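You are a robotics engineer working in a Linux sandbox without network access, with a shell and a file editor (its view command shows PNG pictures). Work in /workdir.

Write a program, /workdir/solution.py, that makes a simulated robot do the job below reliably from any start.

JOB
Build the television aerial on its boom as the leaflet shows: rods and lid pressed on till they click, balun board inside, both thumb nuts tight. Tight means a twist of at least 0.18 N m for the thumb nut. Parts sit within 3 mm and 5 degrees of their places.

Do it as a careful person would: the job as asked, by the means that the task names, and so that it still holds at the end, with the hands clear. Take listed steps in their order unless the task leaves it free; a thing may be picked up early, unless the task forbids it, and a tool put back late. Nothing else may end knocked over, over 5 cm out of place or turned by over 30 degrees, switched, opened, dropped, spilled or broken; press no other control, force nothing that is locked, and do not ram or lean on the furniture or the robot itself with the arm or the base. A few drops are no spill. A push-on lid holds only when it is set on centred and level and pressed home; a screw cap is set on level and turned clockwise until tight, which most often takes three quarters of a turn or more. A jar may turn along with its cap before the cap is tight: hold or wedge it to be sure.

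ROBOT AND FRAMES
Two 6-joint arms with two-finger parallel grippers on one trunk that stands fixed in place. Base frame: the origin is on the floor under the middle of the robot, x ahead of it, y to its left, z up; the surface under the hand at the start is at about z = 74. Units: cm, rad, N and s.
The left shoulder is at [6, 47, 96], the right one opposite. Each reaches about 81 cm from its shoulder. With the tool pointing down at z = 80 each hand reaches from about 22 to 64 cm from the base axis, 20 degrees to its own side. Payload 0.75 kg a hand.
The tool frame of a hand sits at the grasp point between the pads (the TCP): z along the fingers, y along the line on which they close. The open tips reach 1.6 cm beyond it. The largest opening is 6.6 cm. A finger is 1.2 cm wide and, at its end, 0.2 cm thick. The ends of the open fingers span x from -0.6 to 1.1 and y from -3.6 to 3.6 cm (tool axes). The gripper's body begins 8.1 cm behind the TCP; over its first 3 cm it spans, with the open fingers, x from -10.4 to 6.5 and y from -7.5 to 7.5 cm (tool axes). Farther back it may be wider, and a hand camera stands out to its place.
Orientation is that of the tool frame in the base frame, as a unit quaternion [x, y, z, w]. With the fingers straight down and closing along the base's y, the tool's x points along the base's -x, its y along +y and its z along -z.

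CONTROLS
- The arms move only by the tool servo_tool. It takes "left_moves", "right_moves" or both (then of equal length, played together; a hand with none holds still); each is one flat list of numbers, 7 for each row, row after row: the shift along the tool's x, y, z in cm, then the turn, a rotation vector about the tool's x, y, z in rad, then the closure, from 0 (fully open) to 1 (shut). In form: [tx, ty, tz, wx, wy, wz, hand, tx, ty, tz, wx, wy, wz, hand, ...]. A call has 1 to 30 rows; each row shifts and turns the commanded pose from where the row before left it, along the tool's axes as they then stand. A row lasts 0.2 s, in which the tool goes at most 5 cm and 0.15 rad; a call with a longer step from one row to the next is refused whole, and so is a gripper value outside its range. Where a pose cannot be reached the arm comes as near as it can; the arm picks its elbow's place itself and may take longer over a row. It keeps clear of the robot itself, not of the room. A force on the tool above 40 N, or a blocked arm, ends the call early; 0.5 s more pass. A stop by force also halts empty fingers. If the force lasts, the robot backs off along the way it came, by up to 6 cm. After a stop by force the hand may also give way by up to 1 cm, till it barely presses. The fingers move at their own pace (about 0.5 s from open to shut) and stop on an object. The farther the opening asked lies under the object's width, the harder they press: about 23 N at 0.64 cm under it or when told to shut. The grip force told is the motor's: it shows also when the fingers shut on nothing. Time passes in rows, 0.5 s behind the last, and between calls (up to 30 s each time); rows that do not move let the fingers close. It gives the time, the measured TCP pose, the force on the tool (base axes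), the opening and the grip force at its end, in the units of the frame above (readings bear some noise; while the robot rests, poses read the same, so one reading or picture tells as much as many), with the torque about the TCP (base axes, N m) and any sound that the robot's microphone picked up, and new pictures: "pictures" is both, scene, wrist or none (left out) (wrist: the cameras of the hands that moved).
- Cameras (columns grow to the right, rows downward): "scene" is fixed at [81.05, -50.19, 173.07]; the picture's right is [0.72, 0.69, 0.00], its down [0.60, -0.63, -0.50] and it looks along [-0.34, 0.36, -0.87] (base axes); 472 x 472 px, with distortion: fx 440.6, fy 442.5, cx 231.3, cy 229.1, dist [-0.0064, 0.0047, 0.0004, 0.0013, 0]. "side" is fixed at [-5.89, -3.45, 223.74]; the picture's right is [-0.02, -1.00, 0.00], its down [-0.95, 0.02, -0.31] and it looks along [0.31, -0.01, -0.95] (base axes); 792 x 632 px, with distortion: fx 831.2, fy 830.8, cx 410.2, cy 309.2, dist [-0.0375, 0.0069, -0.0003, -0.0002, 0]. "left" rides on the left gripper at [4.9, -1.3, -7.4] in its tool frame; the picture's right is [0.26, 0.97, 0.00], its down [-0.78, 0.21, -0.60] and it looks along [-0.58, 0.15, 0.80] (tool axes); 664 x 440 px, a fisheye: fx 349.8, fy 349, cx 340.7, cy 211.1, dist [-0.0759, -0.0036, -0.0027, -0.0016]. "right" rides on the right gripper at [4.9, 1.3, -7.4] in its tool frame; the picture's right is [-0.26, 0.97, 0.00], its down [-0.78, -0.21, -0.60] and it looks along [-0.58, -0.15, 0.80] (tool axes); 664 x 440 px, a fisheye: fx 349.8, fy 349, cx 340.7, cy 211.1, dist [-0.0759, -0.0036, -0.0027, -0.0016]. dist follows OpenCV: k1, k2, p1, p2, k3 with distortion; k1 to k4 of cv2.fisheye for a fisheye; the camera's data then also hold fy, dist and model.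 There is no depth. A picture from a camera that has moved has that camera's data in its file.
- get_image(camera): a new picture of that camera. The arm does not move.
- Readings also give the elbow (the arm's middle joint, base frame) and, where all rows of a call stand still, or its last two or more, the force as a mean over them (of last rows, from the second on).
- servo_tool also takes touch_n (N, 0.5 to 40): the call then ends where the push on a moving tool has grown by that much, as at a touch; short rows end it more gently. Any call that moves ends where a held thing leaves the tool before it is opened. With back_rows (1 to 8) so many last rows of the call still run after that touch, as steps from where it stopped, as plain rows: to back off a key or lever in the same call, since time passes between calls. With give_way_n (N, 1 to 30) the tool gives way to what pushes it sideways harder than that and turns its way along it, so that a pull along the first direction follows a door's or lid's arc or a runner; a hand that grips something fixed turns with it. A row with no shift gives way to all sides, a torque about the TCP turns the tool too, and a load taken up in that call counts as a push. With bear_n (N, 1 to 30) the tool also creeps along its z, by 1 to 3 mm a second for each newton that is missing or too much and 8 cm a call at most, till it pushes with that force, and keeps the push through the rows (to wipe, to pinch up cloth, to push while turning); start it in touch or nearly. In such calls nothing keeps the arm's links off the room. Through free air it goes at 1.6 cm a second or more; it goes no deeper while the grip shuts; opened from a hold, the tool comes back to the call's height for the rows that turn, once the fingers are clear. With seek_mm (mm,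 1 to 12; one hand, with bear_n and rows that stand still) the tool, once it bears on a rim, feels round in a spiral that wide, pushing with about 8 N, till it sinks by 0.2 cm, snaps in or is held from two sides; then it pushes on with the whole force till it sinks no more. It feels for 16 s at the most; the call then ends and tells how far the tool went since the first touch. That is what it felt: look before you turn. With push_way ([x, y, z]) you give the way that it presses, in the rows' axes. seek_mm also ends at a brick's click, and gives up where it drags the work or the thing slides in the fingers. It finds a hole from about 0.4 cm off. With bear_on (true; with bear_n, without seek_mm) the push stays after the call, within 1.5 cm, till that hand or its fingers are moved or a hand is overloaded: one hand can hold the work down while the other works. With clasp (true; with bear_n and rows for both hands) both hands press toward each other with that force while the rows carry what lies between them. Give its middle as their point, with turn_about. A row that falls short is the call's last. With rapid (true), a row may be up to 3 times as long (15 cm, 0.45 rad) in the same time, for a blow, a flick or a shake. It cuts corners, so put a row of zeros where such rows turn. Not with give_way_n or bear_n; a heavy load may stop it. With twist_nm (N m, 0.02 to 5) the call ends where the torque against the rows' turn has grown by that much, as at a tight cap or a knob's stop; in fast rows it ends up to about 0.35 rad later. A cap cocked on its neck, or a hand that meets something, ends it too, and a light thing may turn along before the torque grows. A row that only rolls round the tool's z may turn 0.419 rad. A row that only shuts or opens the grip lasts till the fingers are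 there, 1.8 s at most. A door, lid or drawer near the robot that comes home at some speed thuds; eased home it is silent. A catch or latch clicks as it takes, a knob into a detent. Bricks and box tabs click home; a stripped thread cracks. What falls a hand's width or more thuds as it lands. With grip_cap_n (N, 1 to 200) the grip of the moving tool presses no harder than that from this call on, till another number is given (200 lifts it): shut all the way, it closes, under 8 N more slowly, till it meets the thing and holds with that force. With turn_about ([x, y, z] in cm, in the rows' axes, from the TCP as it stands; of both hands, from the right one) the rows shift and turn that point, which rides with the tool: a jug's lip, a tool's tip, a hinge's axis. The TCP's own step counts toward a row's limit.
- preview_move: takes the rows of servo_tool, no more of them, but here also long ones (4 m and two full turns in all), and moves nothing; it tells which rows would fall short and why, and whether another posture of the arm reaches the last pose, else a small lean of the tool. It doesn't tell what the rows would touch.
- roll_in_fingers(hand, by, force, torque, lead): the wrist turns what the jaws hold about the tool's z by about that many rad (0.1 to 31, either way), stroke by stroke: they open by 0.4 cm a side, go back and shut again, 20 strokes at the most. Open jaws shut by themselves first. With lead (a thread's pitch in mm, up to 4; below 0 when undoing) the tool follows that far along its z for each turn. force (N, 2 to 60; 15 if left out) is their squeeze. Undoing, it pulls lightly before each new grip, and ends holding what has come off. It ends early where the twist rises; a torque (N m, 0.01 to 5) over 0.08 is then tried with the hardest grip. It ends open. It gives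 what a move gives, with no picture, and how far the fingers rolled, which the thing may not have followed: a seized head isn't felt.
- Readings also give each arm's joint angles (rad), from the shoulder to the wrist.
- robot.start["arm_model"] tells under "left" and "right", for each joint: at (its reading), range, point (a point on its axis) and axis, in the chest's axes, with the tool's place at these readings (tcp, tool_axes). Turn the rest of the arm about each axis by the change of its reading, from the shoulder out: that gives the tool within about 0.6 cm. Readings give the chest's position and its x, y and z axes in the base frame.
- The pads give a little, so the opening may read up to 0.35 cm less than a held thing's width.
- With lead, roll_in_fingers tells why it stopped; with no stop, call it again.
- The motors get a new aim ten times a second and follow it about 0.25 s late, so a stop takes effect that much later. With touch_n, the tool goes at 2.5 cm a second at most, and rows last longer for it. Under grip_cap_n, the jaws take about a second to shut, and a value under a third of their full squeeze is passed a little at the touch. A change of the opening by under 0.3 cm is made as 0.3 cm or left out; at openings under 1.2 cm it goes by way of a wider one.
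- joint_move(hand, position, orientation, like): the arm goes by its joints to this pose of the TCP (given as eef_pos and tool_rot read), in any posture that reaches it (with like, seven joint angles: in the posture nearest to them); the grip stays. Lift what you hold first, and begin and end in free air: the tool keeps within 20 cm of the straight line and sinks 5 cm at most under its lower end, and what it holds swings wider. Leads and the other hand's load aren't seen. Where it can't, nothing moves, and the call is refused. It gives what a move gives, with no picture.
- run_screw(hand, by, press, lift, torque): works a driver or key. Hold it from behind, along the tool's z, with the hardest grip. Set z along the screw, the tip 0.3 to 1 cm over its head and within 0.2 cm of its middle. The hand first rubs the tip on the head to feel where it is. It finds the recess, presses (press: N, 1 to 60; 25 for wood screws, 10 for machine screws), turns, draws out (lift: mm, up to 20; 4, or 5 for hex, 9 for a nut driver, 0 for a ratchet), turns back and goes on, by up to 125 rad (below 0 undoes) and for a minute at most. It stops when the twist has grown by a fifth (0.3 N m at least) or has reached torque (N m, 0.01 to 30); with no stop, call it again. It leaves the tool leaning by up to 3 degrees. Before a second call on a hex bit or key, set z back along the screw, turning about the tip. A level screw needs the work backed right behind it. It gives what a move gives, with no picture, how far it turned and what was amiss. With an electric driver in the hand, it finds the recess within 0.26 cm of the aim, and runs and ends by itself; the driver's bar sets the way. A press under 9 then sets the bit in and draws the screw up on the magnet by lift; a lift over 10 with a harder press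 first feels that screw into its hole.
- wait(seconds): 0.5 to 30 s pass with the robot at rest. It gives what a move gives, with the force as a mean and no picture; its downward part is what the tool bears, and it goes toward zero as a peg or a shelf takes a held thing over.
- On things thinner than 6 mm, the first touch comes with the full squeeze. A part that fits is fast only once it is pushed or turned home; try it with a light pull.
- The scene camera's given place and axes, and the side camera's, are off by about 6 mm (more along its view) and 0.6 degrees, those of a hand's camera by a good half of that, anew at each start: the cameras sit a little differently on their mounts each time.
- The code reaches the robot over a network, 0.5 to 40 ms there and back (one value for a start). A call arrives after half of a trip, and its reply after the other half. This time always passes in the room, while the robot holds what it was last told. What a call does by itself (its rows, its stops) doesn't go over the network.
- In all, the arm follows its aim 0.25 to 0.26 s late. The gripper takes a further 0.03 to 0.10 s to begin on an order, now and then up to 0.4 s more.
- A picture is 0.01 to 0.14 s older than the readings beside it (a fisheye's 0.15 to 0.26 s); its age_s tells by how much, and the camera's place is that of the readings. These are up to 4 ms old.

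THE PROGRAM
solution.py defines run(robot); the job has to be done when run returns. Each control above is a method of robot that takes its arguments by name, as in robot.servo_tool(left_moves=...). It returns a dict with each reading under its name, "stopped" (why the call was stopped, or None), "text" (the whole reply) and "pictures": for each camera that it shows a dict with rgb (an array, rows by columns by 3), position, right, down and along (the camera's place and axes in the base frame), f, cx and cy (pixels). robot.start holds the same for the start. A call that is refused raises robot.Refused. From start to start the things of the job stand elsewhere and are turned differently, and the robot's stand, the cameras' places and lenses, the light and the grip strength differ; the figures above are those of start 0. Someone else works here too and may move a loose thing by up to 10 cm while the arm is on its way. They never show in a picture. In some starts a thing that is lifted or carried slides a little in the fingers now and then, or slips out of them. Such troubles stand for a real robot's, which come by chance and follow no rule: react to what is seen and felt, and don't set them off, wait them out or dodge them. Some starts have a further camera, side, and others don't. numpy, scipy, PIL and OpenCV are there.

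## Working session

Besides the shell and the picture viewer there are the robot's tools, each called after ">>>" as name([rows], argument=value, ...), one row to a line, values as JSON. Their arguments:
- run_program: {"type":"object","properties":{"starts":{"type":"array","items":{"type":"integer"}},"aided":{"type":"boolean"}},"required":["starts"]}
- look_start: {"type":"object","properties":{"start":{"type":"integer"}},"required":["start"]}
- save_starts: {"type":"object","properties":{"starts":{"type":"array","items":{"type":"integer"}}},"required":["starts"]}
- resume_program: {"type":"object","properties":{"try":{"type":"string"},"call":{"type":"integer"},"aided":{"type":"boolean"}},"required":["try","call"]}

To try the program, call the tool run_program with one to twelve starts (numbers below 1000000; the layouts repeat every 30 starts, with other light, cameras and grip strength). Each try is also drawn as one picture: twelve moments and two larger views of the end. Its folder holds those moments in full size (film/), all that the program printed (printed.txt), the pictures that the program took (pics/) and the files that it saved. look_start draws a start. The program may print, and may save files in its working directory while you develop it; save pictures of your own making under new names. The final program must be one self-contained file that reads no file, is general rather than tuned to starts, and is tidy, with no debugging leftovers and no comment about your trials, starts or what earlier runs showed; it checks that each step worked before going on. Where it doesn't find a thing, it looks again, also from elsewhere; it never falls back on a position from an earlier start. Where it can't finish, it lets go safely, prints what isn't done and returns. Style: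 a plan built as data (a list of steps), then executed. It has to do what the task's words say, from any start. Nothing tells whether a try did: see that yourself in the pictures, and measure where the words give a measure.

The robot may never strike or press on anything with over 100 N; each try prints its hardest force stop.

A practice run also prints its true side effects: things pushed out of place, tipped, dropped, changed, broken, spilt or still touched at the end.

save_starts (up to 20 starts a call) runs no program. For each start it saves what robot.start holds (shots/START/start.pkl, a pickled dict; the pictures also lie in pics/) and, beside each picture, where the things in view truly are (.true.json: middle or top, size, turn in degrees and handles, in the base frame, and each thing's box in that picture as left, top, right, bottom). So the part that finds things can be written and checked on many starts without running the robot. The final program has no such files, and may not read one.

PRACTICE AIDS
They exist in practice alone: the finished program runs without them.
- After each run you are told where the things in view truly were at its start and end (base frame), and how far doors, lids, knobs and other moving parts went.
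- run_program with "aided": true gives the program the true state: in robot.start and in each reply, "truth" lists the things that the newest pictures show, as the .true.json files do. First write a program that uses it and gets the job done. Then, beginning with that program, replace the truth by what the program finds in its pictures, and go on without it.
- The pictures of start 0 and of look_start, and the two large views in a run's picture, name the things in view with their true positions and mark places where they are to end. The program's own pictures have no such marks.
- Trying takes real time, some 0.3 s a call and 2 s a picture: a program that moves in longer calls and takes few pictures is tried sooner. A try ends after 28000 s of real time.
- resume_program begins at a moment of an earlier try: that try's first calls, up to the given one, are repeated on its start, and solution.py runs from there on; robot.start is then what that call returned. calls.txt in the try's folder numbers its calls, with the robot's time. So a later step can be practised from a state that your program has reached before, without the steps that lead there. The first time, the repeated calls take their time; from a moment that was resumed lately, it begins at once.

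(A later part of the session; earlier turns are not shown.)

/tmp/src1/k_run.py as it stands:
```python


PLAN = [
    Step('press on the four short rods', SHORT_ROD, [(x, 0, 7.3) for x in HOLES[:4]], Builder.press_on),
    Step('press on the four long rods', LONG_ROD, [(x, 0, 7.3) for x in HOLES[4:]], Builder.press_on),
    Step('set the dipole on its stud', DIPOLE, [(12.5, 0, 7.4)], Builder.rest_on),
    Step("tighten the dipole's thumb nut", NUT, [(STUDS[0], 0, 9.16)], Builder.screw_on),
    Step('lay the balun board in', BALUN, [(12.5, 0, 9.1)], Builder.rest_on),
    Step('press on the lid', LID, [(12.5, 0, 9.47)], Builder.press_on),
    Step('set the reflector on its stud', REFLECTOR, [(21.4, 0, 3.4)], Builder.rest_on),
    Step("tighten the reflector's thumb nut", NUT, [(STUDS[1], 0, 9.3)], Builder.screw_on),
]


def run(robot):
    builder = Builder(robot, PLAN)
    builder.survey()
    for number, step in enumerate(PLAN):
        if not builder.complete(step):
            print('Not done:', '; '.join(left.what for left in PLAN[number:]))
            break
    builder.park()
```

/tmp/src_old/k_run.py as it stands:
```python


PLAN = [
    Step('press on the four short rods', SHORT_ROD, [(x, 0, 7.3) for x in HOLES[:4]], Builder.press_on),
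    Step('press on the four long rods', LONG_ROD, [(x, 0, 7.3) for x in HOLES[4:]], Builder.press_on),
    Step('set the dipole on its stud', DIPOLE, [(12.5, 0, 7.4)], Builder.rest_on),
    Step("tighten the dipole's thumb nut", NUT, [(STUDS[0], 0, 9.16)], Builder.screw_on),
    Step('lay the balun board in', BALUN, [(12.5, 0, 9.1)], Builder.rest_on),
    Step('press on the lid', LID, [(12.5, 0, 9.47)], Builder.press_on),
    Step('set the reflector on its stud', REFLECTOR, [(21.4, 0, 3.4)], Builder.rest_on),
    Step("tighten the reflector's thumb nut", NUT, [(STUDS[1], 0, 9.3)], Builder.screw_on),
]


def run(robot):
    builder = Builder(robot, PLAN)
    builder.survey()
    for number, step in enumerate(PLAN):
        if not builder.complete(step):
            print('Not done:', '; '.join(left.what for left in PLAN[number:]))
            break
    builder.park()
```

```bash
cd /workdir; cat src/i_bench.py src/k_run.py
```

```text
# ------------------------------------------------------- what is on the bench

DOWN = turn(Y, np.pi)
# Views for the first survey: the spot looked at (toward the arm's own side, away from the robot), heading, distance.
SURVEY = [(12, -7, 0, 36), (36, -7, 60, 34), (36, 8, 150, 34), (12, 8, -60, 34), (22, 0, -120, 30), (4, 0, 100, 30)]


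class Setback(Exception):
    """A step did not work out, and may be tried anew."""


class Part:
    def __init__(self, kind, T):
        self.kind, self.T = kind, T
        self.fitted = self.doubted = self.seen_close = self.vetted = False


@functools.cache
def looking_attitudes():
    leans = [0 * X] + [rot(toward * DEG * Z) @ X * lean * DEG for lean in (15, 30, 45) for toward in range(0, 360, 30)]
    return np.concatenate([pose(R=rot(lean)) @ turn(Z, np.arange(0, 360, 30) * DEG) @ DOWN for lean in leans])


class Bench:
    """Keeps track of the board, the boom and the parts, and of the arms' errors, by pictures."""

    def __init__(self, board):
        self.board, self.parts, self.sky = board, [], Space(raised(board, 12.5), [])

    def things(self, *but):
        return [(BOOM, self.board)] + [(p.kind.shape, p.T) for p in self.parts if p not in but]

    def space(self, *but, more=()):
        return Space(self.board, self.things(*but) + list(more))

    def loose(self, kind=None):
        return [p for p in self.parts if kind in (None, p.kind) and not p.fitted]

    def vantage(self, arm, target, heading, distance):
        """A tool pose, high above everything, from which the hand's camera looks down on the target."""
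        eye, attitudes = arm.mount[:3, 3], looking_attitudes()
        gaze = unit(5.4 * Z - eye)
        wanted = rot(-arm.sign * heading * DEG * Z) @ ((target - arm.shoulder) * [1, 1, 0])
        cost = angle(attitudes[:, :3, :3] @ gaze, -Z) + 0.7 * angle(-attitudes[:, :3, 0] * [1, 1, 0], wanted)
        tools = shifted(attitudes, target - carry(attitudes, eye + distance * gaze))[cost.argsort()]
        return next((T for T in tools[np.isfinite(strain(arm, tools))] if self.sky.clearance(hand_solid(OPENING), T) > 1.4), None)

    @staticmethod
    def picture(arm):
        view = View(arm.stand_still(pictures='wrist')['pictures'][arm.side])
        view.q, view.opening = arm.q, arm.width
        return view

    @staticmethod
    def mask_fingers(arm, view):
        view.clear &= ~view.silhouette(finger_blades(view.opening) + finger_roots(view.opening), inv(arm.seat), 4)

    def register(self, arm, view, others=(), seed=0):
        """Finds the camera's true pose from the board and the boom, and learns the arm's errors from it."""
        slope = arm.camera_slope(view.q)
        expected = slope @ arm.doubt @ slope.T
        camera, board = Belief(arm.camera_at(view.q), expected), Belief(self.board)
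        blur = view.focal[0] * np.sqrt(np.trace(expected[3:, 3:]) + np.trace(expected[:3, :3]) / 30 ** 2)
        boom = Sight(view, camera, BOOM, board)
        if blur > 10:
            search([Sight(view, camera, BORDER, board), boom], camera, most=400, worth=300, seed=seed)
        hidden = [Sight(view, camera, shape, Belief(T)) for shape, T in others]
        support, edges = fit([Sight(view, camera, BOARD, board), boom], (12, 8, 5, 3), hidden)
        arm.learn(slope, expected, log6(inv(camera.prior) @ camera.T), camera.covariance)
        view.camera = camera.T
        return (2 * support - 1) @ edges

    def calibrate(self, arm, views):
        """Finds the camera's seat from the open fingers, then the errors that best explain all the views."""
        camera, tool = Belief(arm.mount, arm.doubt[SEAT, SEAT]), Belief(np.eye(4))
        blades, roots = Shape(finger_blades(OPENING)), Shape(finger_roots(OPENING))
        fit([Sight(v, camera, blades, tool) for v in views], (30, 18, 10, 5, 3), [Sight(v, camera, roots, tool) for v in views])
        arm.error[SEAT], arm.doubt[SEAT, SEAT] = log6(inv(arm.mount) @ camera.T), camera.covariance + spread(0.02, 0.05)
        for view in views:
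            self.mask_fingers(arm, view)
        before, outcomes = (arm.error, arm.doubt), []

        def go_through(order, seed):
            score = 0
            for view in order:
                arm.forget(100)
                score += self.register(arm, view, seed=seed)
            return score

        for seed in range(2 * len(views)):
            arm.error, arm.doubt = before
            order = views[seed // 2:] + views[:seed // 2]
            outcomes.append((go_through(order[::-1] if seed % 2 else order, seed), arm.error, arm.doubt))
        _, arm.error, doubt = max(outcomes, key=lambda outcome: outcome[0])
        arm.doubt = doubt + 0.01 * before[1]
        score = go_through(views, 0)
        for view in views:
            view.discount(self.board)
        return score

    def look(self, arm, view=None, held=None):
        """Places a picture of this hand's camera, and notes which parts are no longer where they lay."""
        view = view or self.picture(arm)
        self.mask_fingers(arm, view)
        self.register(arm, view, self.things()[1:])
        view.discount(self.board)
        sights = covers(view, self.things())
        for part, sight in zip(self.parts, sights[1:]):
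            if not part.fitted and part is not held and norm(view.camera[:3, 3] - part.T[:3, 3]) < 35:
                fill, share = colour_fit([sight], sights)
                part.doubted |= share > 0.6 and fill < 0.22
        return view

    def sightings(self, views, spots):
        """In how many of the views each spot (board's frame) shows well."""
        count = np.zeros(len(spots))
        for view in views:
            p = carry(inv(view.camera) @ self.board, spots)
            count += (view.clear & ~view.covered(self.things()))[view.index(view.pixels(p))] * ramp(norm(p), 50, 35)
        return count

    def take_stock(self, views, missing, patch=WORK_AREA):
        """Adds those of the missing parts (kind: number) that the views show; gives the places of unsure finds."""
        scan, hints = Scan(views, self.board, patch), []
        for kind, number in missing.items():
            sure, unsure = scan.parts(kind, number, self.things())
            self.parts += [Part(kind, find.T) for find in sure]
            hints += [find.T[:3, 3] for find in unsure[:2 * (number - len(sure))]]
        return hints

    def place_exactly(self, part, view):
        """Corrects a lying part's pose from a close view; False where the part is not there."""
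        known, at = self.things(part), carry(inv(self.board), part.T[:3, 3])[:2]
        best = refine(part.kind, part.T, [view], self.board, known)
        if merit(best) < 1.5 or not part.seen_close:
            group = next(Scan([view], self.board, at + [[-2], [2]]).candidates(part.kind, known, 1, 5), [])
            rivals = [refine(part.kind, T, [view], self.board, known) for T in group]
            rivals.append(refine(part.kind, part.T, [view], self.board, known, level=False))
            best = max([best] + [rival for rival in rivals if merit(rival) > merit(best) + 0.06], key=merit)
        part.T, part.doubted = (best.T, False) if convincing(best) else (part.T, True)
        part.seen_close = not part.doubted
        return part.seen_close

    def find_on_seat(self, part, view, seat):
        """How the part truly sits, where it has just been let go."""
        A = adjoint(pose(part.kind.shape.centre))
        sights = [Sight(view, Belief(view.camera), part.kind.shape, Belief(seat, A @ spread(0.2, 2.5) @ A.T))]
        others = covers(view, self.things(part))
        return appraise(sights, others, *fit(sights, (8, 5, 4, 3), others, faith=0.1))

    def find_hold(self, arm, view, kind, hold):
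        """The pose in the tool's frame of a part that was held at hold and may have slid; None where it is not seen."""
        view.camera = arm.camera_at(view.q)
        view.discount(self.board)
        camera, pinch = Belief(arm.seat), pose(FINGERTIP - 0.4 * Z)
        A = adjoint(inv(hold) @ pinch)
        fingers = [Sight(view, camera, Solid(finger_blades(view.opening) + finger_roots(view.opening)), Belief(np.eye(4)))]

        def attempt(T, slack, reaches):
            body = Belief(T, A @ spread([0.1 * slack, 0.04, 0.1 * slack], [0.8, 1.5 * slack, 0.8]) @ A.T)
            sights = [Sight(view, camera, kind.shape, body)]
            return appraise(sights, fingers, *fit(sights, reaches, fingers, faith=0.1))

        def likelihood(find):
            far, turned = gap(inv(hold) @ pinch, inv(find.T) @ pinch)
            return find.support + 0.5 * find.fill - 0.1 * far - 0.25 * turned

        slides = pose(np.array(list(itertools.product(np.arange(-0.9, 1, 0.3), [0], np.arange(-0.9, 1, 0.3)))))
        starts = [hold]
        for pivot in np.array([0, -7, 7, -16, 16, -28, 28, -42, 42]) * DEG:
            poses = pinch @ slides @ turn(Y, pivot) @ inv(pinch) @ hold
            starts += list(poses[colour_score(Sight(view, camera, kind.shape, Belief(poses))).argsort()[-2:]])
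        rough = sorted((attempt(T, 3, (12, 7, 4)) for T in starts), key=likelihood)[-3:]
        moved = max((attempt(attempt(find.T, 3, (8, 5)).T, 2, (4, 3)) for find in rough), key=likelihood)
        kept = attempt(hold, 1.2, (5, 4, 3))
        best = moved if likelihood(moved) > likelihood(kept) + 0.03 else kept
        return best if convincing(best) else None


PLAN = [
    Step('press on the four short rods', SHORT_ROD, [(x, 0, 7.4) for x in HOLES[:4]], Builder.press_on),
    Step('press on the four long rods', LONG_ROD, [(x, 0, 7.4) for x in HOLES[4:]], Builder.press_on),
    Step('set the dipole on its stud', DIPOLE, [(12.5, 0, 7.5)], Builder.rest_on),
    Step("tighten the dipole's thumb nut", NUT, [(STUDS[0], 0, 9.3)], Builder.screw_on),
    Step('lay the balun board in', BALUN, [(12.5, 0, 9.25)], Builder.rest_on),
    Step('press on the lid', LID, [(12.5, 0, 9.6)], Builder.press_on),
    Step('set the reflector on its stud', REFLECTOR, [(21.4, 0, 3.4)], Builder.rest_on),
    Step("tighten the reflector's thumb nut", NUT, [(STUDS[1], 0, 9.3)], Builder.screw_on),
]


def run(robot):
    builder = Builder(robot, PLAN)
    builder.survey()
    for number, step in enumerate(PLAN):
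        if not builder.complete(step):
            print('Not done:', '; '.join(left.what for left in PLAN[number:]))
            break
    builder.withdraw()
```

```bash
cd /workdir; cat src/j_work.py
```

```text
# ------------------------------------------------------------------- the work

Step = namedtuple('Step', 'what kind seats fasten')
TIGHT, NUT_MOST_TURN, NUT_GRIP_HEIGHT, NUT_OPENING = 0.18, 56, 3.9, 3.3


class Builder:
    """Carries out the steps of a plan: looks, plans the carries, does the first one, and looks again."""

    def __init__(self, robot, plan):
        self.robot, self.plan = robot, plan
        self.arms = [Arm(robot, side) for side in ('left', 'right')]
        self.wanted = {kind: sum(len(step.seats) for step in plan if step.kind is kind) for kind in KINDS}
        self.bench, self.active, self.shunned = None, None, []
        self.held, self.hold, self.taken_at = None, None, None

    # Moving

    def park_pose(self, arm):
        return shifted(DOWN, [30, -arm.sign * 47, 105])

    def travel(self, arm, T, opening=None, space=None, first=()):
        """Takes the tool to T by a free route, which may begin with given postures; the other arm keeps away."""
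        if self.active not in (None, arm):
            self.park()
        self.active = arm
        space, end = space or self.bench.space(self.held), arm.joints_for(T)
        load = self.held and (self.held.kind.shape, self.hold)
        width = round(float(arm.width if opening is None else max(opening, 0)), 1)
        if np.isnan(end).any():
            raise Setback('out of reach')
        route = space.route(arm, first[-1] if len(first) else arm.q, end, width, load)
        if route is None:
            raise Setback('no free way')
        if not len(first):
            arm.regain_step()
        if opening is not None:
            arm.closure = 1 - opening / OPENING
        if not arm.follow(list(first) + route, functools.partial(space.speeds, arm, width, load)):
            raise Setback('stopped on the way')

    def park(self):
        if self.active:
            self.travel(self.active, self.park_pose(self.active))
            self.active = None

    # Finding the parts

    def survey(self):
        """Finds the board, learns each arm's errors from pictures of it, and finds the parts in the same pictures."""
        board, _ = find_board(View(self.robot.start['pictures']['scene']))
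        self.bench, views = Bench(board), []
        for arm in self.arms[::-1]:
            self.travel(arm, self.park_pose(arm), OPENING, self.bench.sky)
            self.active = None
        for arm in self.arms:
            own = []
            for aside, ahead, heading, distance in SURVEY:
                T = self.bench.vantage(arm, carry(board, [arm.sign * aside, ahead, 0]), heading, distance)
                if T is not None:
                    self.travel(arm, T, OPENING, self.bench.sky)
                    own.append(self.bench.picture(arm))
            self.bench.calibrate(arm, own)
            views += own
            self.travel(arm, self.park_pose(arm), OPENING, self.bench.sky)
            self.active = None
        self.seek_missing(views, self.bench.take_stock(views, self.missing()))

    def missing(self):
        short = {kind: n - sum(p.kind is kind for p in self.bench.parts) for kind, n in self.wanted.items()}
        return {kind: n for kind, n in short.items() if n > 0}

    def seek_missing(self, views, hints, most=16):
        """Looks for parts that are unaccounted for: at the hinted places first, then wherever least has been seen."""
        bench = self.bench
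        spots = np.array([(x, y, 0) for x in np.arange(-52, 53, 2) for y in np.arange(-21, 20, 2)], float)
        spots = spots[BOOM.depths(spots + 0.5 * Z).min(1) > 0.5]
        nearness = np.exp(-(norm(spots[:, None] - spots) / 8) ** 2)
        worth = 0.1 + 0.3 ** bench.sightings(views, spots)
        for _ in range(most):
            if not self.missing():
                return
            for rank, hint in enumerate(hints):
                worth += 10 / (1 + rank) * np.exp(-(norm(carry(bench.board, spots) - hint) / 7) ** 2)
            spot = spots[(nearness @ worth).argmax()]
            target, fresh = carry(bench.board, spot), []
            arm = min(self.arms, key=lambda a: norm(a.shoulder - target))
            for heading in (-20, 100):
                T = bench.vantage(arm, target, heading, 29)
                if T is not None:
                    self.travel(arm, T, OPENING, bench.sky if bench.sky.clearance(hand_solid(OPENING), arm.tool) > 1 else None)
                    fresh.append(bench.look(arm))
            worth *= 0.3 ** bench.sightings(fresh, spots) * np.where(norm(spots - spot) < 6, 0.3, 1)
            hints = []
            if fresh:
                bench.take_stock(fresh, self.missing(), np.clip(spot[:2] + [[-20], [20]], *WORK_AREA))

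    def clear_doubts(self):
        doubted = [p for p in self.bench.parts if p.doubted]
        self.bench.parts = [p for p in self.bench.parts if not p.doubted]
        self.seek_missing([], [p.T[:3, 3] for p in doubted])

    # Taking and setting down

    def pick(self, part, hop):
        arm, grasp, bench = hop.arm, hop.grasp, self.bench
        space, around, planned = bench.space(), bench.space(part), swung(part.T, grasp) @ grasp.T
        back = planned @ pose(-4.5 * Z)
        if not space.free(arm, arm.joints_for(back[None]), 0.6, grasp.opening):
            back = back @ pose(2 * Z)
        self.shunned.append((arm, planned))
        self.travel(arm, back, grasp.opening)
        if not bench.place_exactly(part, bench.look(arm)):
            self.shunned.pop()
            raise Setback(f'the {part.kind.name} is not where it lay')
        T = swung(part.T, grasp) @ grasp.T
        far, turned = gap(planned, T)
        if far > 1.5 or turned > 12 * DEG or not around.free(arm, arm.joints_for(T[None]), 0.05, grasp.opening):
            raise Setback(f'the {part.kind.name} lies differently')
        short = T @ pose(-2.0 * Z)
        if arm.line(short, 2) and arm.settle(short, 0.15, 2) and arm.line(T) and arm.settle(T):
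            if grasp.skew:
                arm.set_opening(0, grip_cap_n=6)
            arm.set_opening(0, grip_cap_n=200)
            if abs(arm.width - grasp.width + 0.1) < 0.35:
                self.held, self.taken_at = part, T
                self.hold = inv(grasp.T @ exp6(log6(inv(T) @ arm.tool) * [1, 0, 1, 0, 1, 0]))
                self.shunned.pop()
                return
        self.let_go(arm, grasp.opening)
        raise Setback(f'missed the {part.kind.name}')

    def carry_over(self, arm, target, offset):
        """Lifts the held part and brings it near the target; looks at how it is held and where the hand truly is."""
        part, space = self.held, self.bench.space(self.held)
        way = space.way_out(arm, arm.tool, round(float(arm.width), 1), (part.kind.shape, self.hold))
        lift = arm.joints_for(shifted(arm.tool, np.outer([1, 2], Z if way is None else way)))
        self.travel(arm, shifted(target @ inv(self.hold), offset), first=lift[~np.isnan(lift[:, 0])] if arm.in_step else ())
        return self.check_hold(arm)

    def check_hold(self, arm):
        """Looks at the held part; False where it seems to be there but cannot be made out."""
        part = self.held
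        if arm.width < 0.3:
            raise Setback(f'the {part.kind.name} has slipped out')
        view = self.bench.picture(arm)
        find = self.bench.find_hold(arm, view, part.kind, self.hold)
        self.hold = find.T if find else self.hold
        part.T = arm.tool @ self.hold
        self.bench.look(arm, view, part)
        return bool(find)

    def let_go(self, arm, opening):
        """Opens the fingers and draws them back."""
        arm.set_opening(opening)
        self.held = None
        arm.line(arm.tool @ pose(-2.5 * Z), 1.5)

    def aim(self, arm, target, opening):
        """The tool's pose that puts the held part, as it is held now, at the target."""
        T = target @ inv(self.hold)
        if not self.bench.space(self.held).free(arm, arm.joints_for(T[None]), 0, opening):
            raise Setback(f'the {self.held.kind.name} has slid too far in the fingers')
        return T

    def set_down(self, part, hop):
        arm, space = hop.arm, self.bench.space(part)
        way = space.way_out(arm, hop.target @ hop.grasp.T, hop.grasp.width, (part.kind.shape, self.hold))
        offset = 2 * (Z if way is None else way)
        self.carry_over(arm, hop.target, offset)
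        T = self.aim(arm, hop.target, hop.grasp.opening)
        if gap(arm.tool, shifted(T, offset))[1] > 4 * DEG:
            arm.line(shifted(T, offset))
        if not (arm.line(raised(T, 0.05)) and arm.settle(T, 0.15, 2)):
            raise Setback(f'could not set the {part.kind.name} down')
        part.T = shifted(hop.target, ((arm.tool @ self.hold)[:3, 3] - hop.target[:3, 3]) * [1, 1, 0])
        part.vetted = False
        self.let_go(arm, hop.grasp.opening)

    def move(self, part, hop):
        self.pick(part, hop)
        self.set_down(part, hop)

    def empty_hand(self, plainly):
        """After a setback: sets down what the hand holds, if need be back where it was taken, or notes that it is lost."""
        arm, part = self.active, self.held
        if arm.width > 0.3 and not plainly:
            self.check_hold(arm)
            width, space = round(float(arm.width) + 0.1, 1), self.bench.space(part)
            source = End(part.T, None, (arm, Grasp(inv(self.hold), width, min(width + 1.2, OPENING), 0, None)))
            goals = [End(T, space) for step in self.plan if step.kind is part.kind for T in self.open_seats(step)]
            chain = plan_hops(self.arms, part.kind, [source], goals, space) or plan_harder(self.arms, part.kind, [source], [], space)
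            if chain:
                return self.set_down(part, chain.hops[0])
        if arm.width > 0.3:
            self.travel(arm, raised(self.taken_at, 3))
            sunk = BOARD_TOP - carry(self.taken_at @ self.hold, part.kind.shape.corners)[:, 2].min()
            arm.line(raised(self.taken_at, np.clip(sunk, 0.2, 1.5)), 0.8)
        part.T, part.doubted = arm.tool @ self.hold, True
        self.let_go(arm, min(max(arm.width, 2) + 1.2, OPENING))

    # Fitting

    def height(self, arm, seat):
        return (arm.tool @ self.hold)[2, 3] - seat[2, 3]

    def pass_gate(self, arm, T, seat, gate):
        """Lines the held part up just above where it may catch, and lets it down past there, feeling round if it does."""
        above, below = raised(T, gate + 0.3), raised(T, gate - 0.55)
        if not (arm.line(above) and arm.settle(above, 0.06, 5)):
            return False
        print('above', mm(log6(inv(seat) @ arm.tool @ self.hold)))
        arm.line(below, 0.4)
        print('below', mm(log6(inv(seat) @ arm.tool @ self.hold)), arm.force)
        for radius in (0.1, 0.2):
            if self.height(arm, seat) > gate - 0.3:
                circle = carry(turn(Z, np.arange(9) * np.pi / 4), radius * X)
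                arm.follow(arm.joints_for(shifted(below, np.vstack([circle, 0 * X]))), 0.8 * radius)
                print('felt', mm(log6(inv(seat) @ arm.tool @ self.hold)), arm.force)
        return self.height(arm, seat) < gate - 0.3

    def lower(self, arm, seat, gates):
        """Lets the held part down past these heights over its seat; where it catches, looks again and tries anew."""
        for attempt in range(3):
            if attempt and not self.check_hold(arm):
                break
            T = self.aim(arm, seat, round(float(arm.width) + 0.6, 1))
            if all(self.pass_gate(arm, T, seat, gate) for gate in gates):
                return T
            self.back_off(arm, seat)
        raise Setback(f'the {self.held.kind.name} does not go on')

    def back_off(self, arm, seat):
        arm.line(raised(arm.tool, self.held.kind.gates[0] + 1 - self.height(arm, seat)), 0.8)

    def lean_on(self, arm, T, seat, force):
        arm.press(raised(T, self.height(arm, seat) - 0.1), force, self.hold[:3, 3])
        print('press', force, mm(log6(inv(seat) @ arm.tool @ self.hold)), arm.reply[arm.side + '_mean force'])

    def press_on(self, arm, seat):
        """Presses the part on till it clicks."""
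        arm.clicked = False
        T = self.lower(arm, seat, self.held.kind.gates)
        arm.line(raised(T, 0.1), 0.5)
        for force in (6, 14, 20, 27, 34):
            self.lean_on(arm, T, seat, force)
            if arm.clicked:
                return arm.press(arm.tool, 0, self.hold[:3, 3])
        self.back_off(arm, seat)
        raise Setback(f'the {self.held.kind.name} does not click')

    def rest_on(self, arm, seat):
        """Lets the part down till its seat bears it."""
        T = self.lower(arm, seat, self.held.kind.gates)
        arm.line(raised(T, 0.05), 0.5)
        self.lean_on(arm, T, seat, 2)
        if self.height(arm, seat) > 0.3:
            self.back_off(arm, seat)
            raise Setback(f'the {self.held.kind.name} does not go home')

    def screw_on(self, arm, seat):
        """Starts the nut on its stud, and turns it down stroke by stroke till it is tight."""
        grip = frame(carry(seat, NUT_GRIP_HEIGHT * Z), (seat @ inv(self.hold))[:3, 1], -Z)
        back, forth = self.bench.space(self.held).sweep(arm, grip, NUT_OPENING)
        print('sweep', back, forth)
        turns = [seat @ turn(Z, -a) for a in (np.clip(forth - 1.2, back, 0), min(forth, 1.2))]
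        self.lower(arm, turns[0], NUT.gates)
        for S in turns:
            self.lean_on(arm, S @ inv(self.hold), seat, 2)
        begin, idle = grip @ turn(Z, back), [0.08]
        for _ in range(3):
            if not self.spin_down(arm, begin, forth - back, idle):
                break
            if self.tighten(arm, begin, forth - back, np.median(idle)):
                return
        self.back_off(arm, seat)
        raise Setback('the thumb nut does not get tight')

    @staticmethod
    def regrip(arm, begin, centre):
        """Lets go of the nut, rolls back to where a stroke begins, and takes it anew."""
        arm.set_opening(NUT_OPENING)
        arm.regain_step()
        arm.roll(arm.sign * (arm.joints_for(begin)[5] - arm.command[5]))
        if centre:
            arm.settle(begin, 0.08, 4)
        arm.set_opening(0)

    def spin_down(self, arm, begin, stroke, idle):
        """Turns the nut till it meets its seat, and notes the twist that the joint reads while it runs free."""
        for turned in np.arange(0, NUT_MOST_TURN, max(stroke, 0.5)):
            self.regrip(arm, begin, not turned)
            if not arm.roll(stroke, 0.4 if turned + stroke < 27 else 0.2, twist_nm=0.1):
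                print('stroke stop', turned, arm.twist, np.round(idle, 2), arm.reply['stopped'])
                return True
            idle.append(arm.twist)
        return False

    def tighten(self, arm, begin, stroke, idle):
        """Turns on in small steps till the twist is well over the mark, or the fingers slip with enough of it."""
        self.regrip(arm, begin, True)
        twists = []
        for _ in range(min(16, int(stroke / 0.05))):
            arm.roll(0.05)
            twists.append(arm.twist - idle)
            if sum(twists[-2:]) / 2 > TIGHT + 0.11:
                break
        print('twists', idle, np.round(twists, 2), arm.width)
        return sum(twists[-3:]) / 3 > TIGHT + 0.03

    def fit_on(self, part, hop, fasten):
        """Takes the part, fastens it on its seat, and checks that it has stayed there."""
        arm, seat, name = hop.arm, hop.target, part.kind.name
        self.pick(part, hop)
        self.shunned.append((arm, seat @ hop.grasp.T))
        if not self.carry_over(arm, seat, (part.kind.gates[0] + 1) * Z):
            raise Setback(f'cannot make out how the {name} is held')
        fasten(self, arm, seat)
        part.T = seat
        self.let_go(arm, min(hop.grasp.width + 0.8, OPENING))
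        find = self.bench.find_on_seat(part, self.bench.look(arm, held=part), seat)
        print('FITTED', mm(log6(inv(seat) @ find.T)), find[1:])
        if find.fill < 0.3:
            part.doubted = True
            raise Setback(f'the {name} has not stayed in its place')
        far, turned = gap(seat @ pose(part.kind.shape.centre), find.T @ pose(part.kind.shape.centre))
        if fasten is Builder.rest_on and convincing(find) and (far > 0.35 or turned > 5 * DEG):
            part.T = find.T
            raise Setback(f'the {name} sits askew')
        part.fitted = True
        self.shunned.pop()

    # Steps

    def seats(self, step):
        return [self.bench.board @ pose(seat) for seat in step.seats]

    def open_seats(self, step):
        return [T for T in self.seats(step)
                if not any(p.fitted and p.kind is step.kind and gap(p.T, T)[0] < 1 for p in self.bench.parts)]

    def early_hop(self, part):
        """A carry that the part needs now, because the aerial would stand in the way by the time of its turn; or None."""
        bench, kind = self.bench, part.kind
        last = max(k for k, step in enumerate(self.plan) if step.kind is kind)
        built = [(step.kind.shape, T) for step in self.plan[:last] for T in self.seats(step)]
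        seats = self.open_seats(self.plan[last])
        goals = [End(T, Space(bench.board, [(BOOM, bench.board)] + built)) for T in seats]
        built += [(kind.shape, T) for T in self.seats(self.plan[last]) if len(seats) > 1]
        gone = [p for p in bench.loose() if p.kind not in [step.kind for step in self.plan[last + 1:]]]
        then = bench.space(part, *gone, more=built)
        late = plan_hops(self.arms, kind, [End(part.T, then)], goals, then)
        if late and late.cost < 11.5 * len(late.hops) + 3:
            return None
        early = plan_harder(self.arms, kind, [End(part.T, bench.space(part))], goals, bench.space(part, more=built), self.shunned)
        return early.hops[0] if early and len(early.hops) > 1 and (not late or early.cost < late.cost - 3) else None

    def look_ahead(self):
        """Moves the loose parts that would get out of reach to where they can be had later."""
        def distance(part):
            return abs(carry(inv(self.bench.board), part.T[:3, 3])[1])

        for part in sorted(self.bench.loose(), key=distance, reverse=True):
            if not part.vetted:
                hop = self.early_hop(part)
                if hop:
                    self.move(part, hop)
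                part.vetted = True

    def best_chain(self, step, *ignored):
        bench, loose = self.bench, self.bench.loose(step.kind)
        space = bench.space(*ignored)
        return loose and (plan_hops if ignored else plan_harder)(
            self.arms, step.kind, [End(p.T, bench.space(p, *ignored)) for p in loose],
            [End(T, space) for T in self.open_seats(step)], space, self.shunned)

    def make_room(self, step):
        """Moves aside a part that keeps the hands from the step's parts or seats."""
        bench = self.bench
        spots = np.array([T[:3, 3] for T in [p.T for p in bench.loose(step.kind)] + self.open_seats(step)])
        others = [p for p in bench.loose() if p.kind is not step.kind]
        for part in sorted(others, key=lambda p: norm(carry(p.T, p.kind.shape.cloud)[:, None] - spots).min())[:4]:
            if self.best_chain(step, part):
                aside = plan_harder(self.arms, part.kind, [End(part.T, bench.space(part))], [], bench.space(), self.shunned)
                if aside:
                    return self.move(part, aside.hops[0])
        raise Setback(f'no way to bring a {step.kind.name} to its place')

    def advance(self, step):
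        """Does the first carry of the best chain that brings one more of the step's parts to its seat."""
        chain = self.best_chain(step)
        if not chain:
            return self.make_room(step)
        part, hop = self.bench.loose(step.kind)[chain.first], chain.hops[0]
        if len(chain.hops) > 1:
            self.move(part, hop)
            part.vetted = True
        else:
            self.fit_on(part, hop, step.fasten)

    def complete(self, step):
        """Works at a step till all its seats are filled, or till too many setbacks have come without a gain."""
        setbacks, stuck = Counter(), 0
        while (left := len(self.open_seats(step))) and setbacks[left] < 8:
            try:
                if self.held:
                    stuck += 1
                    self.empty_hand(plainly=stuck > 2)
                stuck = 0
                self.clear_doubts()
                self.look_ahead()
                self.advance(step)
            except Setback as setback:
                print(f'{step.what}: {setback}')
                setbacks[left] += 1
        return not left

    def withdraw(self):
        """Lets go of whatever is held, and takes the hands clear."""
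        for last_resort in (False, True):
            try:
                if self.held and last_resort:
                    self.active.line(raised(self.active.tool, BOARD_TOP + 3 - self.active.tool[2, 3]), 0.5, touch_n=10)
                    self.let_go(self.active, OPENING)
                elif self.held:
                    self.empty_hand(plainly=True)
                return self.park()
            except Setback as setback:
                print(f'withdrawing: {setback}')
        self.active.line(raised(self.active.tool, 12))
```

```bash
cd /workdir; cat dev/harness.py dev/dry.py dev/dr.sh dev/plantest.py dev/stub.py dev/main.py dev/lib.py; ps aux | grep dry.py
```

```text
# ---- development harness
import pickle, time, io, os, traceback
np.set_printoptions(suppress=True, linewidth=200, precision=2)
class Rec:
    """robot proxy that logs every call"""
    def __init__(s, robot):
        s._r = robot; s.start = robot.start; s.Refused = robot.Refused; s.log = [dict(call='start', args={}, r=robot.start, notes=[])]; s.offset = 0; s.states = {}; s.limit = 2200
    def __getattr__(s, name):
        f = getattr(s._r, name)
        def g(**kw):
            if s.log[-1]['r'].get('t', 0) > s.limit: raise SystemExit('time cap')
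            t = time.time(); r = f(**kw); s.log.append(dict(call=name, args=kw, r=r, notes=[], real=time.time() - t)); return r
        return g
    @property
    def n(s): return s.offset + len(s.log) - 1
    def note(s, **kw): s.log[-1]['notes'].append(kw)
    def say(s, *a): s.note(say=' '.join(str(x) for x in a))
    def save(s):
        L = []
        for e in s.log:
            r = dict(e['r']); 
            if r.get('pictures'): r['pictures'] = {k: dict(p, rgb=cv2.imencode('.png', p['rgb'])[1]) for k, p in r['pictures'].items()}
            L.append(dict(e, r=r))
        pickle.dump(L, open('log.pkl', 'wb')); pickle.dump(s.states, open('states.pkl', 'wb'))
        with open('trace.txt', 'w') as f:
            for i, e in enumerate(s.log):
                r = e['r']
                if r.get('stopped'): f.write('%d %.0f STOP %s\n' % (i + s.offset, r.get('t', 0), r['stopped']))
                for k in r:
                    if 'sound' in k or 'hear' in k: f.write('%d %.0f SOUND %s %s\n' % (i + s.offset, r.get('t', 0), k, r[k]))
                for n in e['notes']:
                    if 'say' in n: f.write('%d %.0f %s\n' % (i + s.offset, r.get('t', 0), n['say']))
REC = None
KIND = {k.name: k for k in KINDS}
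def snapshot(b):
    return pickle.loads(pickle.dumps(dict(arms=[{k: v for k, v in a.__dict__.items() if k not in ('robot', 'reply')} for a in b.arms], board=b.bench.board,
        parts=[dict(p.__dict__, kind=p.kind.name) for p in b.bench.parts], active=b.active and b.arms.index(b.active),
        held=b.held and b.bench.parts.index(b.held), hold=b.hold, taken_at=b.taken_at)))
def restore(robot, s):
    b = Builder.__new__(Builder); b.robot, b.plan, b.shunned = robot, PLAN, []
    b.wanted = {kind: sum(len(step.seats) for step in PLAN if step.kind is kind) for kind in KINDS}
    b.arms = []
    for d in s['arms']:
        a = Arm.__new__(Arm); a.__dict__.update(pickle.loads(pickle.dumps(d))); a.robot, a.reply = robot, getattr(robot, 'start', None); b.arms.append(a)
    b.bench = Bench(s['board'])
    for d in s['parts']:
        p = Part(KIND[d['kind']], d['T']); p.__dict__.update(dict(d, kind=p.kind)); b.bench.parts.append(p)
    b.active = None if s['active'] is None else b.arms[s['active']]
    b.held = None if s['held'] is None else b.bench.parts[s['held']]; b.hold = s['hold']; b.taken_at = s.get('taken_at')
    return b
def hook(cls, name, before=None, after=None):
    static = isinstance(cls.__dict__[name], staticmethod); f = getattr(cls, name)
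    def g(*a, **kw):
        c = before(*a, **kw) if before and REC else None
        r = f(*a, **kw)
        if after and REC: after(r, c, *a, **kw)
        return r
    setattr(cls, name, staticmethod(g) if static else g)
def mm(d): return '[%s|%s]' % (' '.join('%.1f' % (10 * x) for x in d[:3]), ' '.join('%.1f' % (x / DEG) for x in d[3:]))
def lean(T): return int(angle(T[:3, 2], -Z) / DEG)
def keep(b, **kw): REC.states[REC.n] = dict(snapshot(b), **kw)
def _pick(b, part, hop): REC.say('PICK', part.kind.name, hop.arm.side, 'at', part.T[:2, 3].round(), 'lean', lean(part.T @ hop.grasp.T), lean(hop.target @ hop.grasp.T), 'w', hop.grasp.width, 'to', hop.target[:3, 3].round())
def _reg(r, c, bench, arm, view, others=(), seed=0):
    if others: REC.note(view=arm.side, camera=view.camera, things=[(p.kind.name, p.T) for p in bench.parts], board=bench.board, seat=arm.seat, q=view.q); d = log6(inv(c) @ view.camera); (norm(d[:3]) > .3 or norm(d[3:]) > .6 * DEG) and REC.say('  reg', int(r), mm(d))
def _exact(r, c, bench, part, view):
    f = refine(part.kind, part.T, [view], bench.board, bench.things(part)); REC.note(part=(part.kind.name, part.T)); REC.say('  exact', r, mm(log6(inv(c) @ part.T)), 'sup %.2f fill %.2f n %d' % (f.support, f.fill, f.edges))
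def _hold(r, c, bench, arm, view, kind, hold):
    REC.note(hold=(kind.name, hold if r is None else r.T), hold0=hold); REC.say('  hold', None if r is None else mm(log6(inv(pose(FINGERTIP)) @ r.T @ inv(hold) @ pose(FINGERTIP))) + ' sup %.2f fill %.2f n %d' % (r.support, r.fill, r.edges), 'w', arm.width)
def _settle(r, c, arm, T, *a, **k): REC.note(settle=(REC.n - c, log6(inv(T) @ arm.tool)))
hook(Builder, 'pick', _pick); hook(Builder, 'advance', lambda b, step: keep(b, at='advance'))
hook(Builder, 'check_hold', lambda b, arm: keep(b, at='hold'))
hook(Bench, 'register', lambda bench, arm, view, *a, **k: arm.camera_at(view.q), _reg)
hook(Bench, 'place_exactly', lambda bench, part, view: part.T, _exact); hook(Bench, 'find_hold', None, _hold)
hook(Arm, 'settle', lambda *a, **k: REC.n, _settle)
hook(Bench, 'take_stock', None, lambda r, c, bench, *a, **k: REC.say('stock', len(bench.parts)))
hook(Bench, 'calibrate', None, lambda r, c, bench, arm, views: REC.say('calibrated', arm.side, int(r), len(views), arm.error[:3], arm.error[ZEROS] / DEG))
_print = print
def print(*a):
    REC.say(*a) if REC else _print(*a)
def harness(robot, main, resume=None):
    global REC
    REC = Rec(robot)
    try:
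        if resume:
            REC.offset = resume[1]; main(restore(REC, pickle.load(open('/workdir/runs/%s/states.pkl' % resume[0], 'rb'))[resume[1]]))
        else: main(REC)
    except BaseException: REC.say(traceback.format_exc()); _print(traceback.format_exc()[-600:])
    finally: REC.save()
# dry run: kinematic robot, true layout, perfect perception
__name__='x'; exec(open('/workdir/dev/plantest.py').read())
class Robot:
    class Refused(Exception): pass
    def __init__(s,k):
        s.start=loadstart(k); s.r=dict(s.start); s.K={h:Kinematics(s.start,h) for h in('left','right')}; s.T={h:s.K[h].read_pose(s.start) for h in s.K}; s.t=0; s.w={h:6.6 for h in s.K}
    def rep(s):
        r=dict(s.r,t=s.t,heard='snap',**{h+'_mean force':[0,0,0] for h in s.T})
        for h in s.T:
            q=s.K[h].inverse(s.T[h]); q=q+SAG*s.K[h].loads(q); T=s.K[h].forward(q); r[h+'_width']=s.w[h]
            r[h+'_eef_pos']=T[:3,3].tolist(); r[h+'_tool_rot']=Rotation.from_matrix(T[:3,:3]).as_quat().tolist(); r[h+'_joint angles']=np.insert(q,2,0).tolist()
        return r
    def servo_tool(s,**kw):
        for h in s.T:
            if h+'_moves' in kw:
                R=np.reshape(kw[h+'_moves'],(-1,7)); assert 0<len(R)<=30 and np.isfinite(R).all(); s.t+=0.2*len(R)+0.5
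                for r in R: assert np.linalg.norm(r[:3])<=5 and (np.linalg.norm(r[3:6])<=0.15 or norm(r[:5])==0) and 0<=r[6]<=1,r; s.T[h]=s.T[h]@exp6(r[:6])
                s.w[h]=max(6.6*(1-r[6]),W[0] if r[6]==1 else 0)
        s.n=getattr(s,'n',0)+(abs(R[:,5].sum()) if 'twist_nm' in kw else 0); r=s.rep()
        if s.n>40: s.n=0; r['stopped']='twist'
        for h in s.T: r[h+'_wrist_torque']=[0,0,.4 if len(R)==1 else .07]
        return r
    def joint_move(s,hand,position,orientation,like=None): s.T[hand]=pose(position,Rotation.from_quat(orientation).as_matrix()); s.t+=.7; return s.rep()
    def roll_in_fingers(s,**kw): return s.rep()
    def get_image(s,camera): return dict(pictures={camera:s.start['pictures'][camera]})
refine=lambda kind,T,*a,**k:Find(T,1,1,1); H=[]; FRICTION=FRICTION*0; W=[0]
hook(Builder,'pick'); _p=Builder.pick
def pick(b,part,hop): H.append(part.kind.name[0]+hop.arm.side[0].upper()+'%d%d'%(lean(part.T@hop.grasp.T)/10+.5,lean(hop.target@hop.grasp.T)/10+.5)+('m' if hop.grasp.width<1 else '')+('s%d'%round(hop.grasp.skew/DEG) if hop.grasp.skew else '')+('*' if hop.target[2,3]>78 else '')); W[0]=hop.grasp.width; _p(b,part,hop)
Builder.pick=pick
Bench.calibrate=lambda *a:0; Bench.picture=staticmethod(lambda arm:arm.stand_still()); Bench.look=lambda s,arm,view=None,held=None:view or arm.stand_still(); Bench.sightings=lambda s,v,spots:0*spots[:,0]; Bench.place_exactly=lambda *a:True; Bench.find_hold=staticmethod(lambda arm,view,kind,hold:Find(hold,1,1,1)); Bench.find_on_seat=lambda s,part,view,seat:Find(seat,1,100,1)
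for k in map(int,sys.argv[1:]):
    B,P=layout(k); find_board=lambda v:(B,1)
    def stock(s,*a): s.parts=[Part(p[0],p[1]) for p in P]; return []
    Bench.take_stock=stock; r=Robot(k); t=time.time(); out=[]; print=lambda *a:out.append(' '.join(map(str,a))) if isinstance(a[0],str) and a[0] not in('seen','above','down','below','press','FITTED','at','rolled','felt','stroke stop','twists') else 0
    run(r); _print(k,'sim %.0f cpu %.0f'%(r.t,time.time()-t),len(H),' '.join(H),[o[:90] for o in out[:3]+out[3:][-1:]],flush=True); H.clear()
export OMP_NUM_THREADS=1; cd /workdir; echo "$@" | tr ' ' '\n' | xargs -P 2 -n 1 python3 dev/dry.py 2>&1 | sort -n
exec(open('/workdir/dev/lib.py').read())
NAME={'reflector grid':REFLECTOR,'dipole':DIPOLE,'dipole lid':LID,'balun board':BALUN,'thumb nut':NUT,'short director rod':SHORT_ROD,'long director rod':LONG_ROD}
def layout(k):
    tr=truth(k); b=[t for t in tr if 'job board' in t['name']][0]; B=shifted(turn(Z,b['yaw']*DEG),b['centre']+0.4*Z); parts=[]
    for t in tr:
        if t['name'] not in NAME: continue
        kind=NAME[t['name']]; tilt=t['tilt']; yaw=t['yaw']*DEG
        if 45<tilt<135:
            if kind is NUT: yaw+=np.pi
            elif 'rod' in kind.name and tilt==90: yaw+=3.5*DEG
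            R=turn(Z,yaw)@turn(Y,np.pi/2)
        else: R=turn(Z,yaw)@turn(Y,np.pi*(tilt>135))
        c=np.array(t['centre']); T=shifted(R,c-carry(R,kind.shape.centre)); T=raised(T,max(0,-(lambda p:(p[:,2]-ground(p)).min())(carry(inv(B)@T,kind.shape.corners))))
        parts.append([kind,T,False])
    return B,parts
def steps():
    return [(SHORT_ROD,[(x,0,BOOM_TOP-1.4) for x in HOLES[:4]]),(LONG_ROD,[(x,0,BOOM_TOP-1.4) for x in HOLES[4:]]),(DIPOLE,[(12.5,0,7.4)]),(NUT,[(17,0,9.16)]),(BALUN,[(12.5,0,9.1)]),(LID,[(12.5,0,9.47)]),(REFLECTOR,[(21.4,0,3.4)]),(NUT,[(25.7,0,9.3)])]
if __name__=='__main__':
  t=time.time(); print([(k.name,len(k.grasps),len(k.shape.cloud)) for k in KINDS],time.time()-t)
  show=lambda hops:','.join(h.arm.side[0].upper()+'%d'%round(angle((h.source@h.grasp.T)[:3,2],-Z)/DEG/10)+'%d'%round(angle((h.target@h.grasp.T)[:3,2],-Z)/DEG/10)+('m' if h.grasp.width<1 else '')+('s%d'%round(h.grasp.skew/DEG) if h.grasp.skew else '') for h in hops)
  for k in map(int,sys.argv[1:]):
    B,parts=layout(k); S=loadstart(k); arms=[Kinematics(S,s) for s in('left','right')]; out=''; t0=time.time(); n=0
    sp=lambda but=None,more=[]: Space(B,[(BOOM,B)]+[(p[0].shape,p[1]) for p in parts if p is not but]+more)
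    ST=steps(); built=lambda i:[(kd.shape,B@pose(p)) for kd,ps in ST[:i] for p in ps]
    for p in sorted(parts,key=lambda p:-abs(carry(inv(B),p[1][:3,3])[1])):
        i=max(j for j,s in enumerate(ST) if s[0] is p[0]); kind=p[0]; rest=[(o[0].shape,o[1]) for o in parts if any(s[0] is o[0] for s in ST[i+1:])]
        future=Space(B,[(BOOM,B)]+built(i+(len(ST[i][1])>1))+rest); gs=Space(B,[(BOOM,B)]+built(i)); goals=[End(B@pose(g),gs) for g in ST[i][1]]
        r=plan_hops(arms,kind,[End(p[1],future)],goals,future)
        if r is not None and r.cost<11.5*len(r.hops)+3: continue
        r2=plan_harder(arms,kind,[End(p[1],sp(p))],goals,sp(p,built(i+(len(ST[i][1])>1))))
        if r2 is None: out+=' [%s%s stuck %s]'%(kind.name[:3],p[1][:2,3].round(),r is None)
        elif len(r2.hops)>1 and (r is None or r2.cost<r.cost-3): out+=' [%s %s]'%(kind.name[:3],show(r2.hops[:1])); p[1]=r2.hops[0].target; n+=1
    out+=' %.0fs'%(time.time()-t0)
    for kind,places in ST:
        goals=[B@pose(p) for p in places]; out+=' |'+kind.name[:3]
        while goals:
            src=[p for p in parts if p[0] is kind and not p[2]]; t=time.time(); s=sp()
            r=plan_harder(arms,kind,[End(p[1],sp(p)) for p in src],[End(g,s) for g in goals],s) if src else None
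            if r is None: out+=' FAIL%s'%[p[1][:2,3].round().tolist() for p in src]; break
            i,hops,_=r; n+=len(hops); out+=' '+show(hops)+('(%.0fs)'%(time.time()-t) if time.time()-t>2 else '')
            src[i][1:]=hops[-1].target,True; goals=[g for g in goals if gap(g,hops[-1].target)[0]>0.1]
    print(k,'hops',n,'%.0fs'%(time.time()-t0),out,flush=True)
import sys,runpy,pickle,numpy as np,os
os.chdir('/tmp'); G=runpy.run_path('/workdir/solution.py'); Rotation=G['Rotation']
class Robot:
    class Refused(Exception): pass
    def __init__(s,k):
        s.start=pickle.load(open('/workdir/shots/%d/start.pkl'%k,'rb')); s.r=dict(s.start); s.K={h:G['Kinematics'](s.start,h) for h in('left','right')}; s.T={h:s.K[h].read_pose(s.start) for h in s.K}; s.t=0
    def rep(s):
        r=dict(s.r,pictures={},t=s.t)
        for h in s.T: r[h+'_eef_pos']=s.T[h][:3,3].tolist(); r[h+'_tool_rot']=Rotation.from_matrix(s.T[h][:3,:3]).as_quat().tolist()
        return r
    def servo_tool(s,**kw):
        for h in s.T:
            if h+'_moves' in kw:
                R=np.reshape(kw[h+'_moves'],(-1,7)); assert len(R)<=30 and np.isfinite(R).all(); s.t+=0.2*len(R)+0.5
                for r in R: assert np.linalg.norm(r[:3])<=5 and np.linalg.norm(r[3:6])<=0.15,r; s.T[h]=s.T[h]@G['exp6'](r[:6])
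        return s.rep()
    def joint_move(s,hand,position,orientation,like=None): s.T[hand]=G['pose'](position,Rotation.from_quat(orientation).as_matrix()); return s.rep()
    def get_image(s,camera): return dict(pictures={camera:s.start['pictures'][camera]})
for k in sys.argv[1:]:
    r=Robot(int(k)); G['run'](r); print('time',r.t)
_run = run
def run(robot): harness(robot, _run)
import sys,glob,json; sys.path.append('/workdir')
for _f in sorted(glob.glob(__import__('os').environ.get('SRC','/workdir/src')+'/*.py'))+['/workdir/dev/harness.py']: exec(compile(open(_f).read(),_f,'exec'))
from mont import mont
def loadlog(run):
    L=pickle.load(open((glob.glob('/workdir/runs/%s/log.pkl'%run) or glob.glob('/workdir/runs/%s*/log.pkl'%run))[0],'rb'))
    for e in L:
        for p in (e['r'].get('pictures') or {}).values():
            if p['rgb'].ndim<3: p['rgb']=cv2.imdecode(p['rgb'],1)
    return L
def loadstart(k): return pickle.load(open('/workdir/shots/%d/start.pkl'%k,'rb'))
def truth(k):
    T={}
    for c in('scene','side','left','right'):
        for t in json.load(open('/workdir/shots/%d/pics/000_%s.true.json'%(k%30,c)))['things']: T[json.dumps({a:b for a,b in t.items() if 'box' not in a},sort_keys=True)]=t
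    return list(T.values())
def big(rgb,s=2,g=0.75): return cv2.resize((255*(rgb[:,:,::-1]/255.)**g).astype(np.uint8),None,fx=s,fy=s,interpolation=cv2.INTER_CUBIC)
def dots(im,uv,s,col=(0,255,0),r=6):
    for u in (np.asarray(uv)+0.5)*s-0.5:
        if np.abs(u).max()<5000: cv2.circle(im,(int(round(u[0]*8)),int(round(u[1]*8))),r,col,-1,cv2.LINE_AA,3)
    return im
def commands(L):
    """per entry: side, q before, q after, command before, command after, rows"""
    K={s:Kinematics(L[0]['r'],s) for s in('left','right')}; C={s:K[s].read_pose(L[0]['r']) for s in K}; Q={s:K[s].inverse(C[s]) for s in K}; out=[]
    for i,e in enumerate(L):
        for s in K:
            c0=K[s].inverse(C[s]); n=0
            if e['call']=='joint_move' and e['args']['hand']==s: C[s]=pose(e['args']['position'],Rotation.from_quat(e['args']['orientation']).as_matrix()); n=-1
            elif s+'_moves' in e['args']:
                for r in np.reshape(e['args'][s+'_moves'],(-1,7)): C[s]=C[s]@exp6(r[:6]); n+=1
            if n:
                q=K[s].inverse(K[s].read_pose(e['r'])); out.append(dict(i=i,side=s,q0=Q[s],q=q,c0=c0,c=K[s].inverse(C[s]),n=n,F=e['r'][s+'_ft_force'],M=e['r'][s+'_wrist_torque'],K=K[s])); Q[s]=q
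    return out
def logviews(L):
    out=[]
    for p,e in zip(L,L[1:]):
        for n in e['notes']:
            if 'view' in n:
                s=n['view']; v=View(e['r']['pictures'][s]); v.side=s; v.width=p['r'][s+'_width']; v.reply=p['r']; v.wild=n.get('wild'); out.append(v)
    return out
def overlay(v,things,s=1.0,g=0.7,col=(0,255,0),im=None,camera=None):
    if im is None: im=big(v.rgb,s,g)
    cam=Belief(v.camera if camera is None else camera); S=[Sight(v,cam,sh,Belief(T)) for sh,T in things]
    for x in S: dots(im,edge_points(x,S)[3],s,col)
    return im
def shown(e,s=1.0,g=0.75,crop=None,things=True):
    """overlay of what the program believed in a logged picture"""
    N={}
    for n in e['notes']: N.update(n)
    side=N.get('view') or list(e['r']['pictures'])[0]; v=View(e['r']['pictures'][side]); im=big(v.rgb,s,g)
    if 'camera' in N and things:
        th=[(BOARD,N['board']),(BOOM,N['board'])]+[(KIND[k].shape,T) for k,T in N['things'] if not('hold' in N and norm(T[:3,3]-N['camera'][:3,3])<14 and k==N['hold'][0] and T[2,3]>76.3)]
        overlay(v,th,s,im=im,camera=N['camera'])
        if 'part' in N: overlay(v,[(KIND[N['part'][0]].shape,N['part'][1])],s,col=(0,255,255),im=im,camera=N['camera'])
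        if 'hold' in N: overlay(v,[(KIND[N['hold'][0]].shape,N['hold'][1])],s,col=(255,0,255),im=im,camera=N['seat'])
    if crop: im=im[int(crop[1]*s):int(crop[3]*s),int(crop[0]*s):int(crop[2]*s)]
    return im
agent     4769  0.0  0.1   5260  4188 ?        S    12:41   0:00 sh -c for k in 1 3 4 5 8 9 10 12 13 14 15 16 17 18 19 20 21 22 23 24 25 26 28 29; do python3 dev/dry.py $k; done
agent     5416  0.0  0.0   4320  2632 ?        S    13:05   0:00 grep dry.py
```

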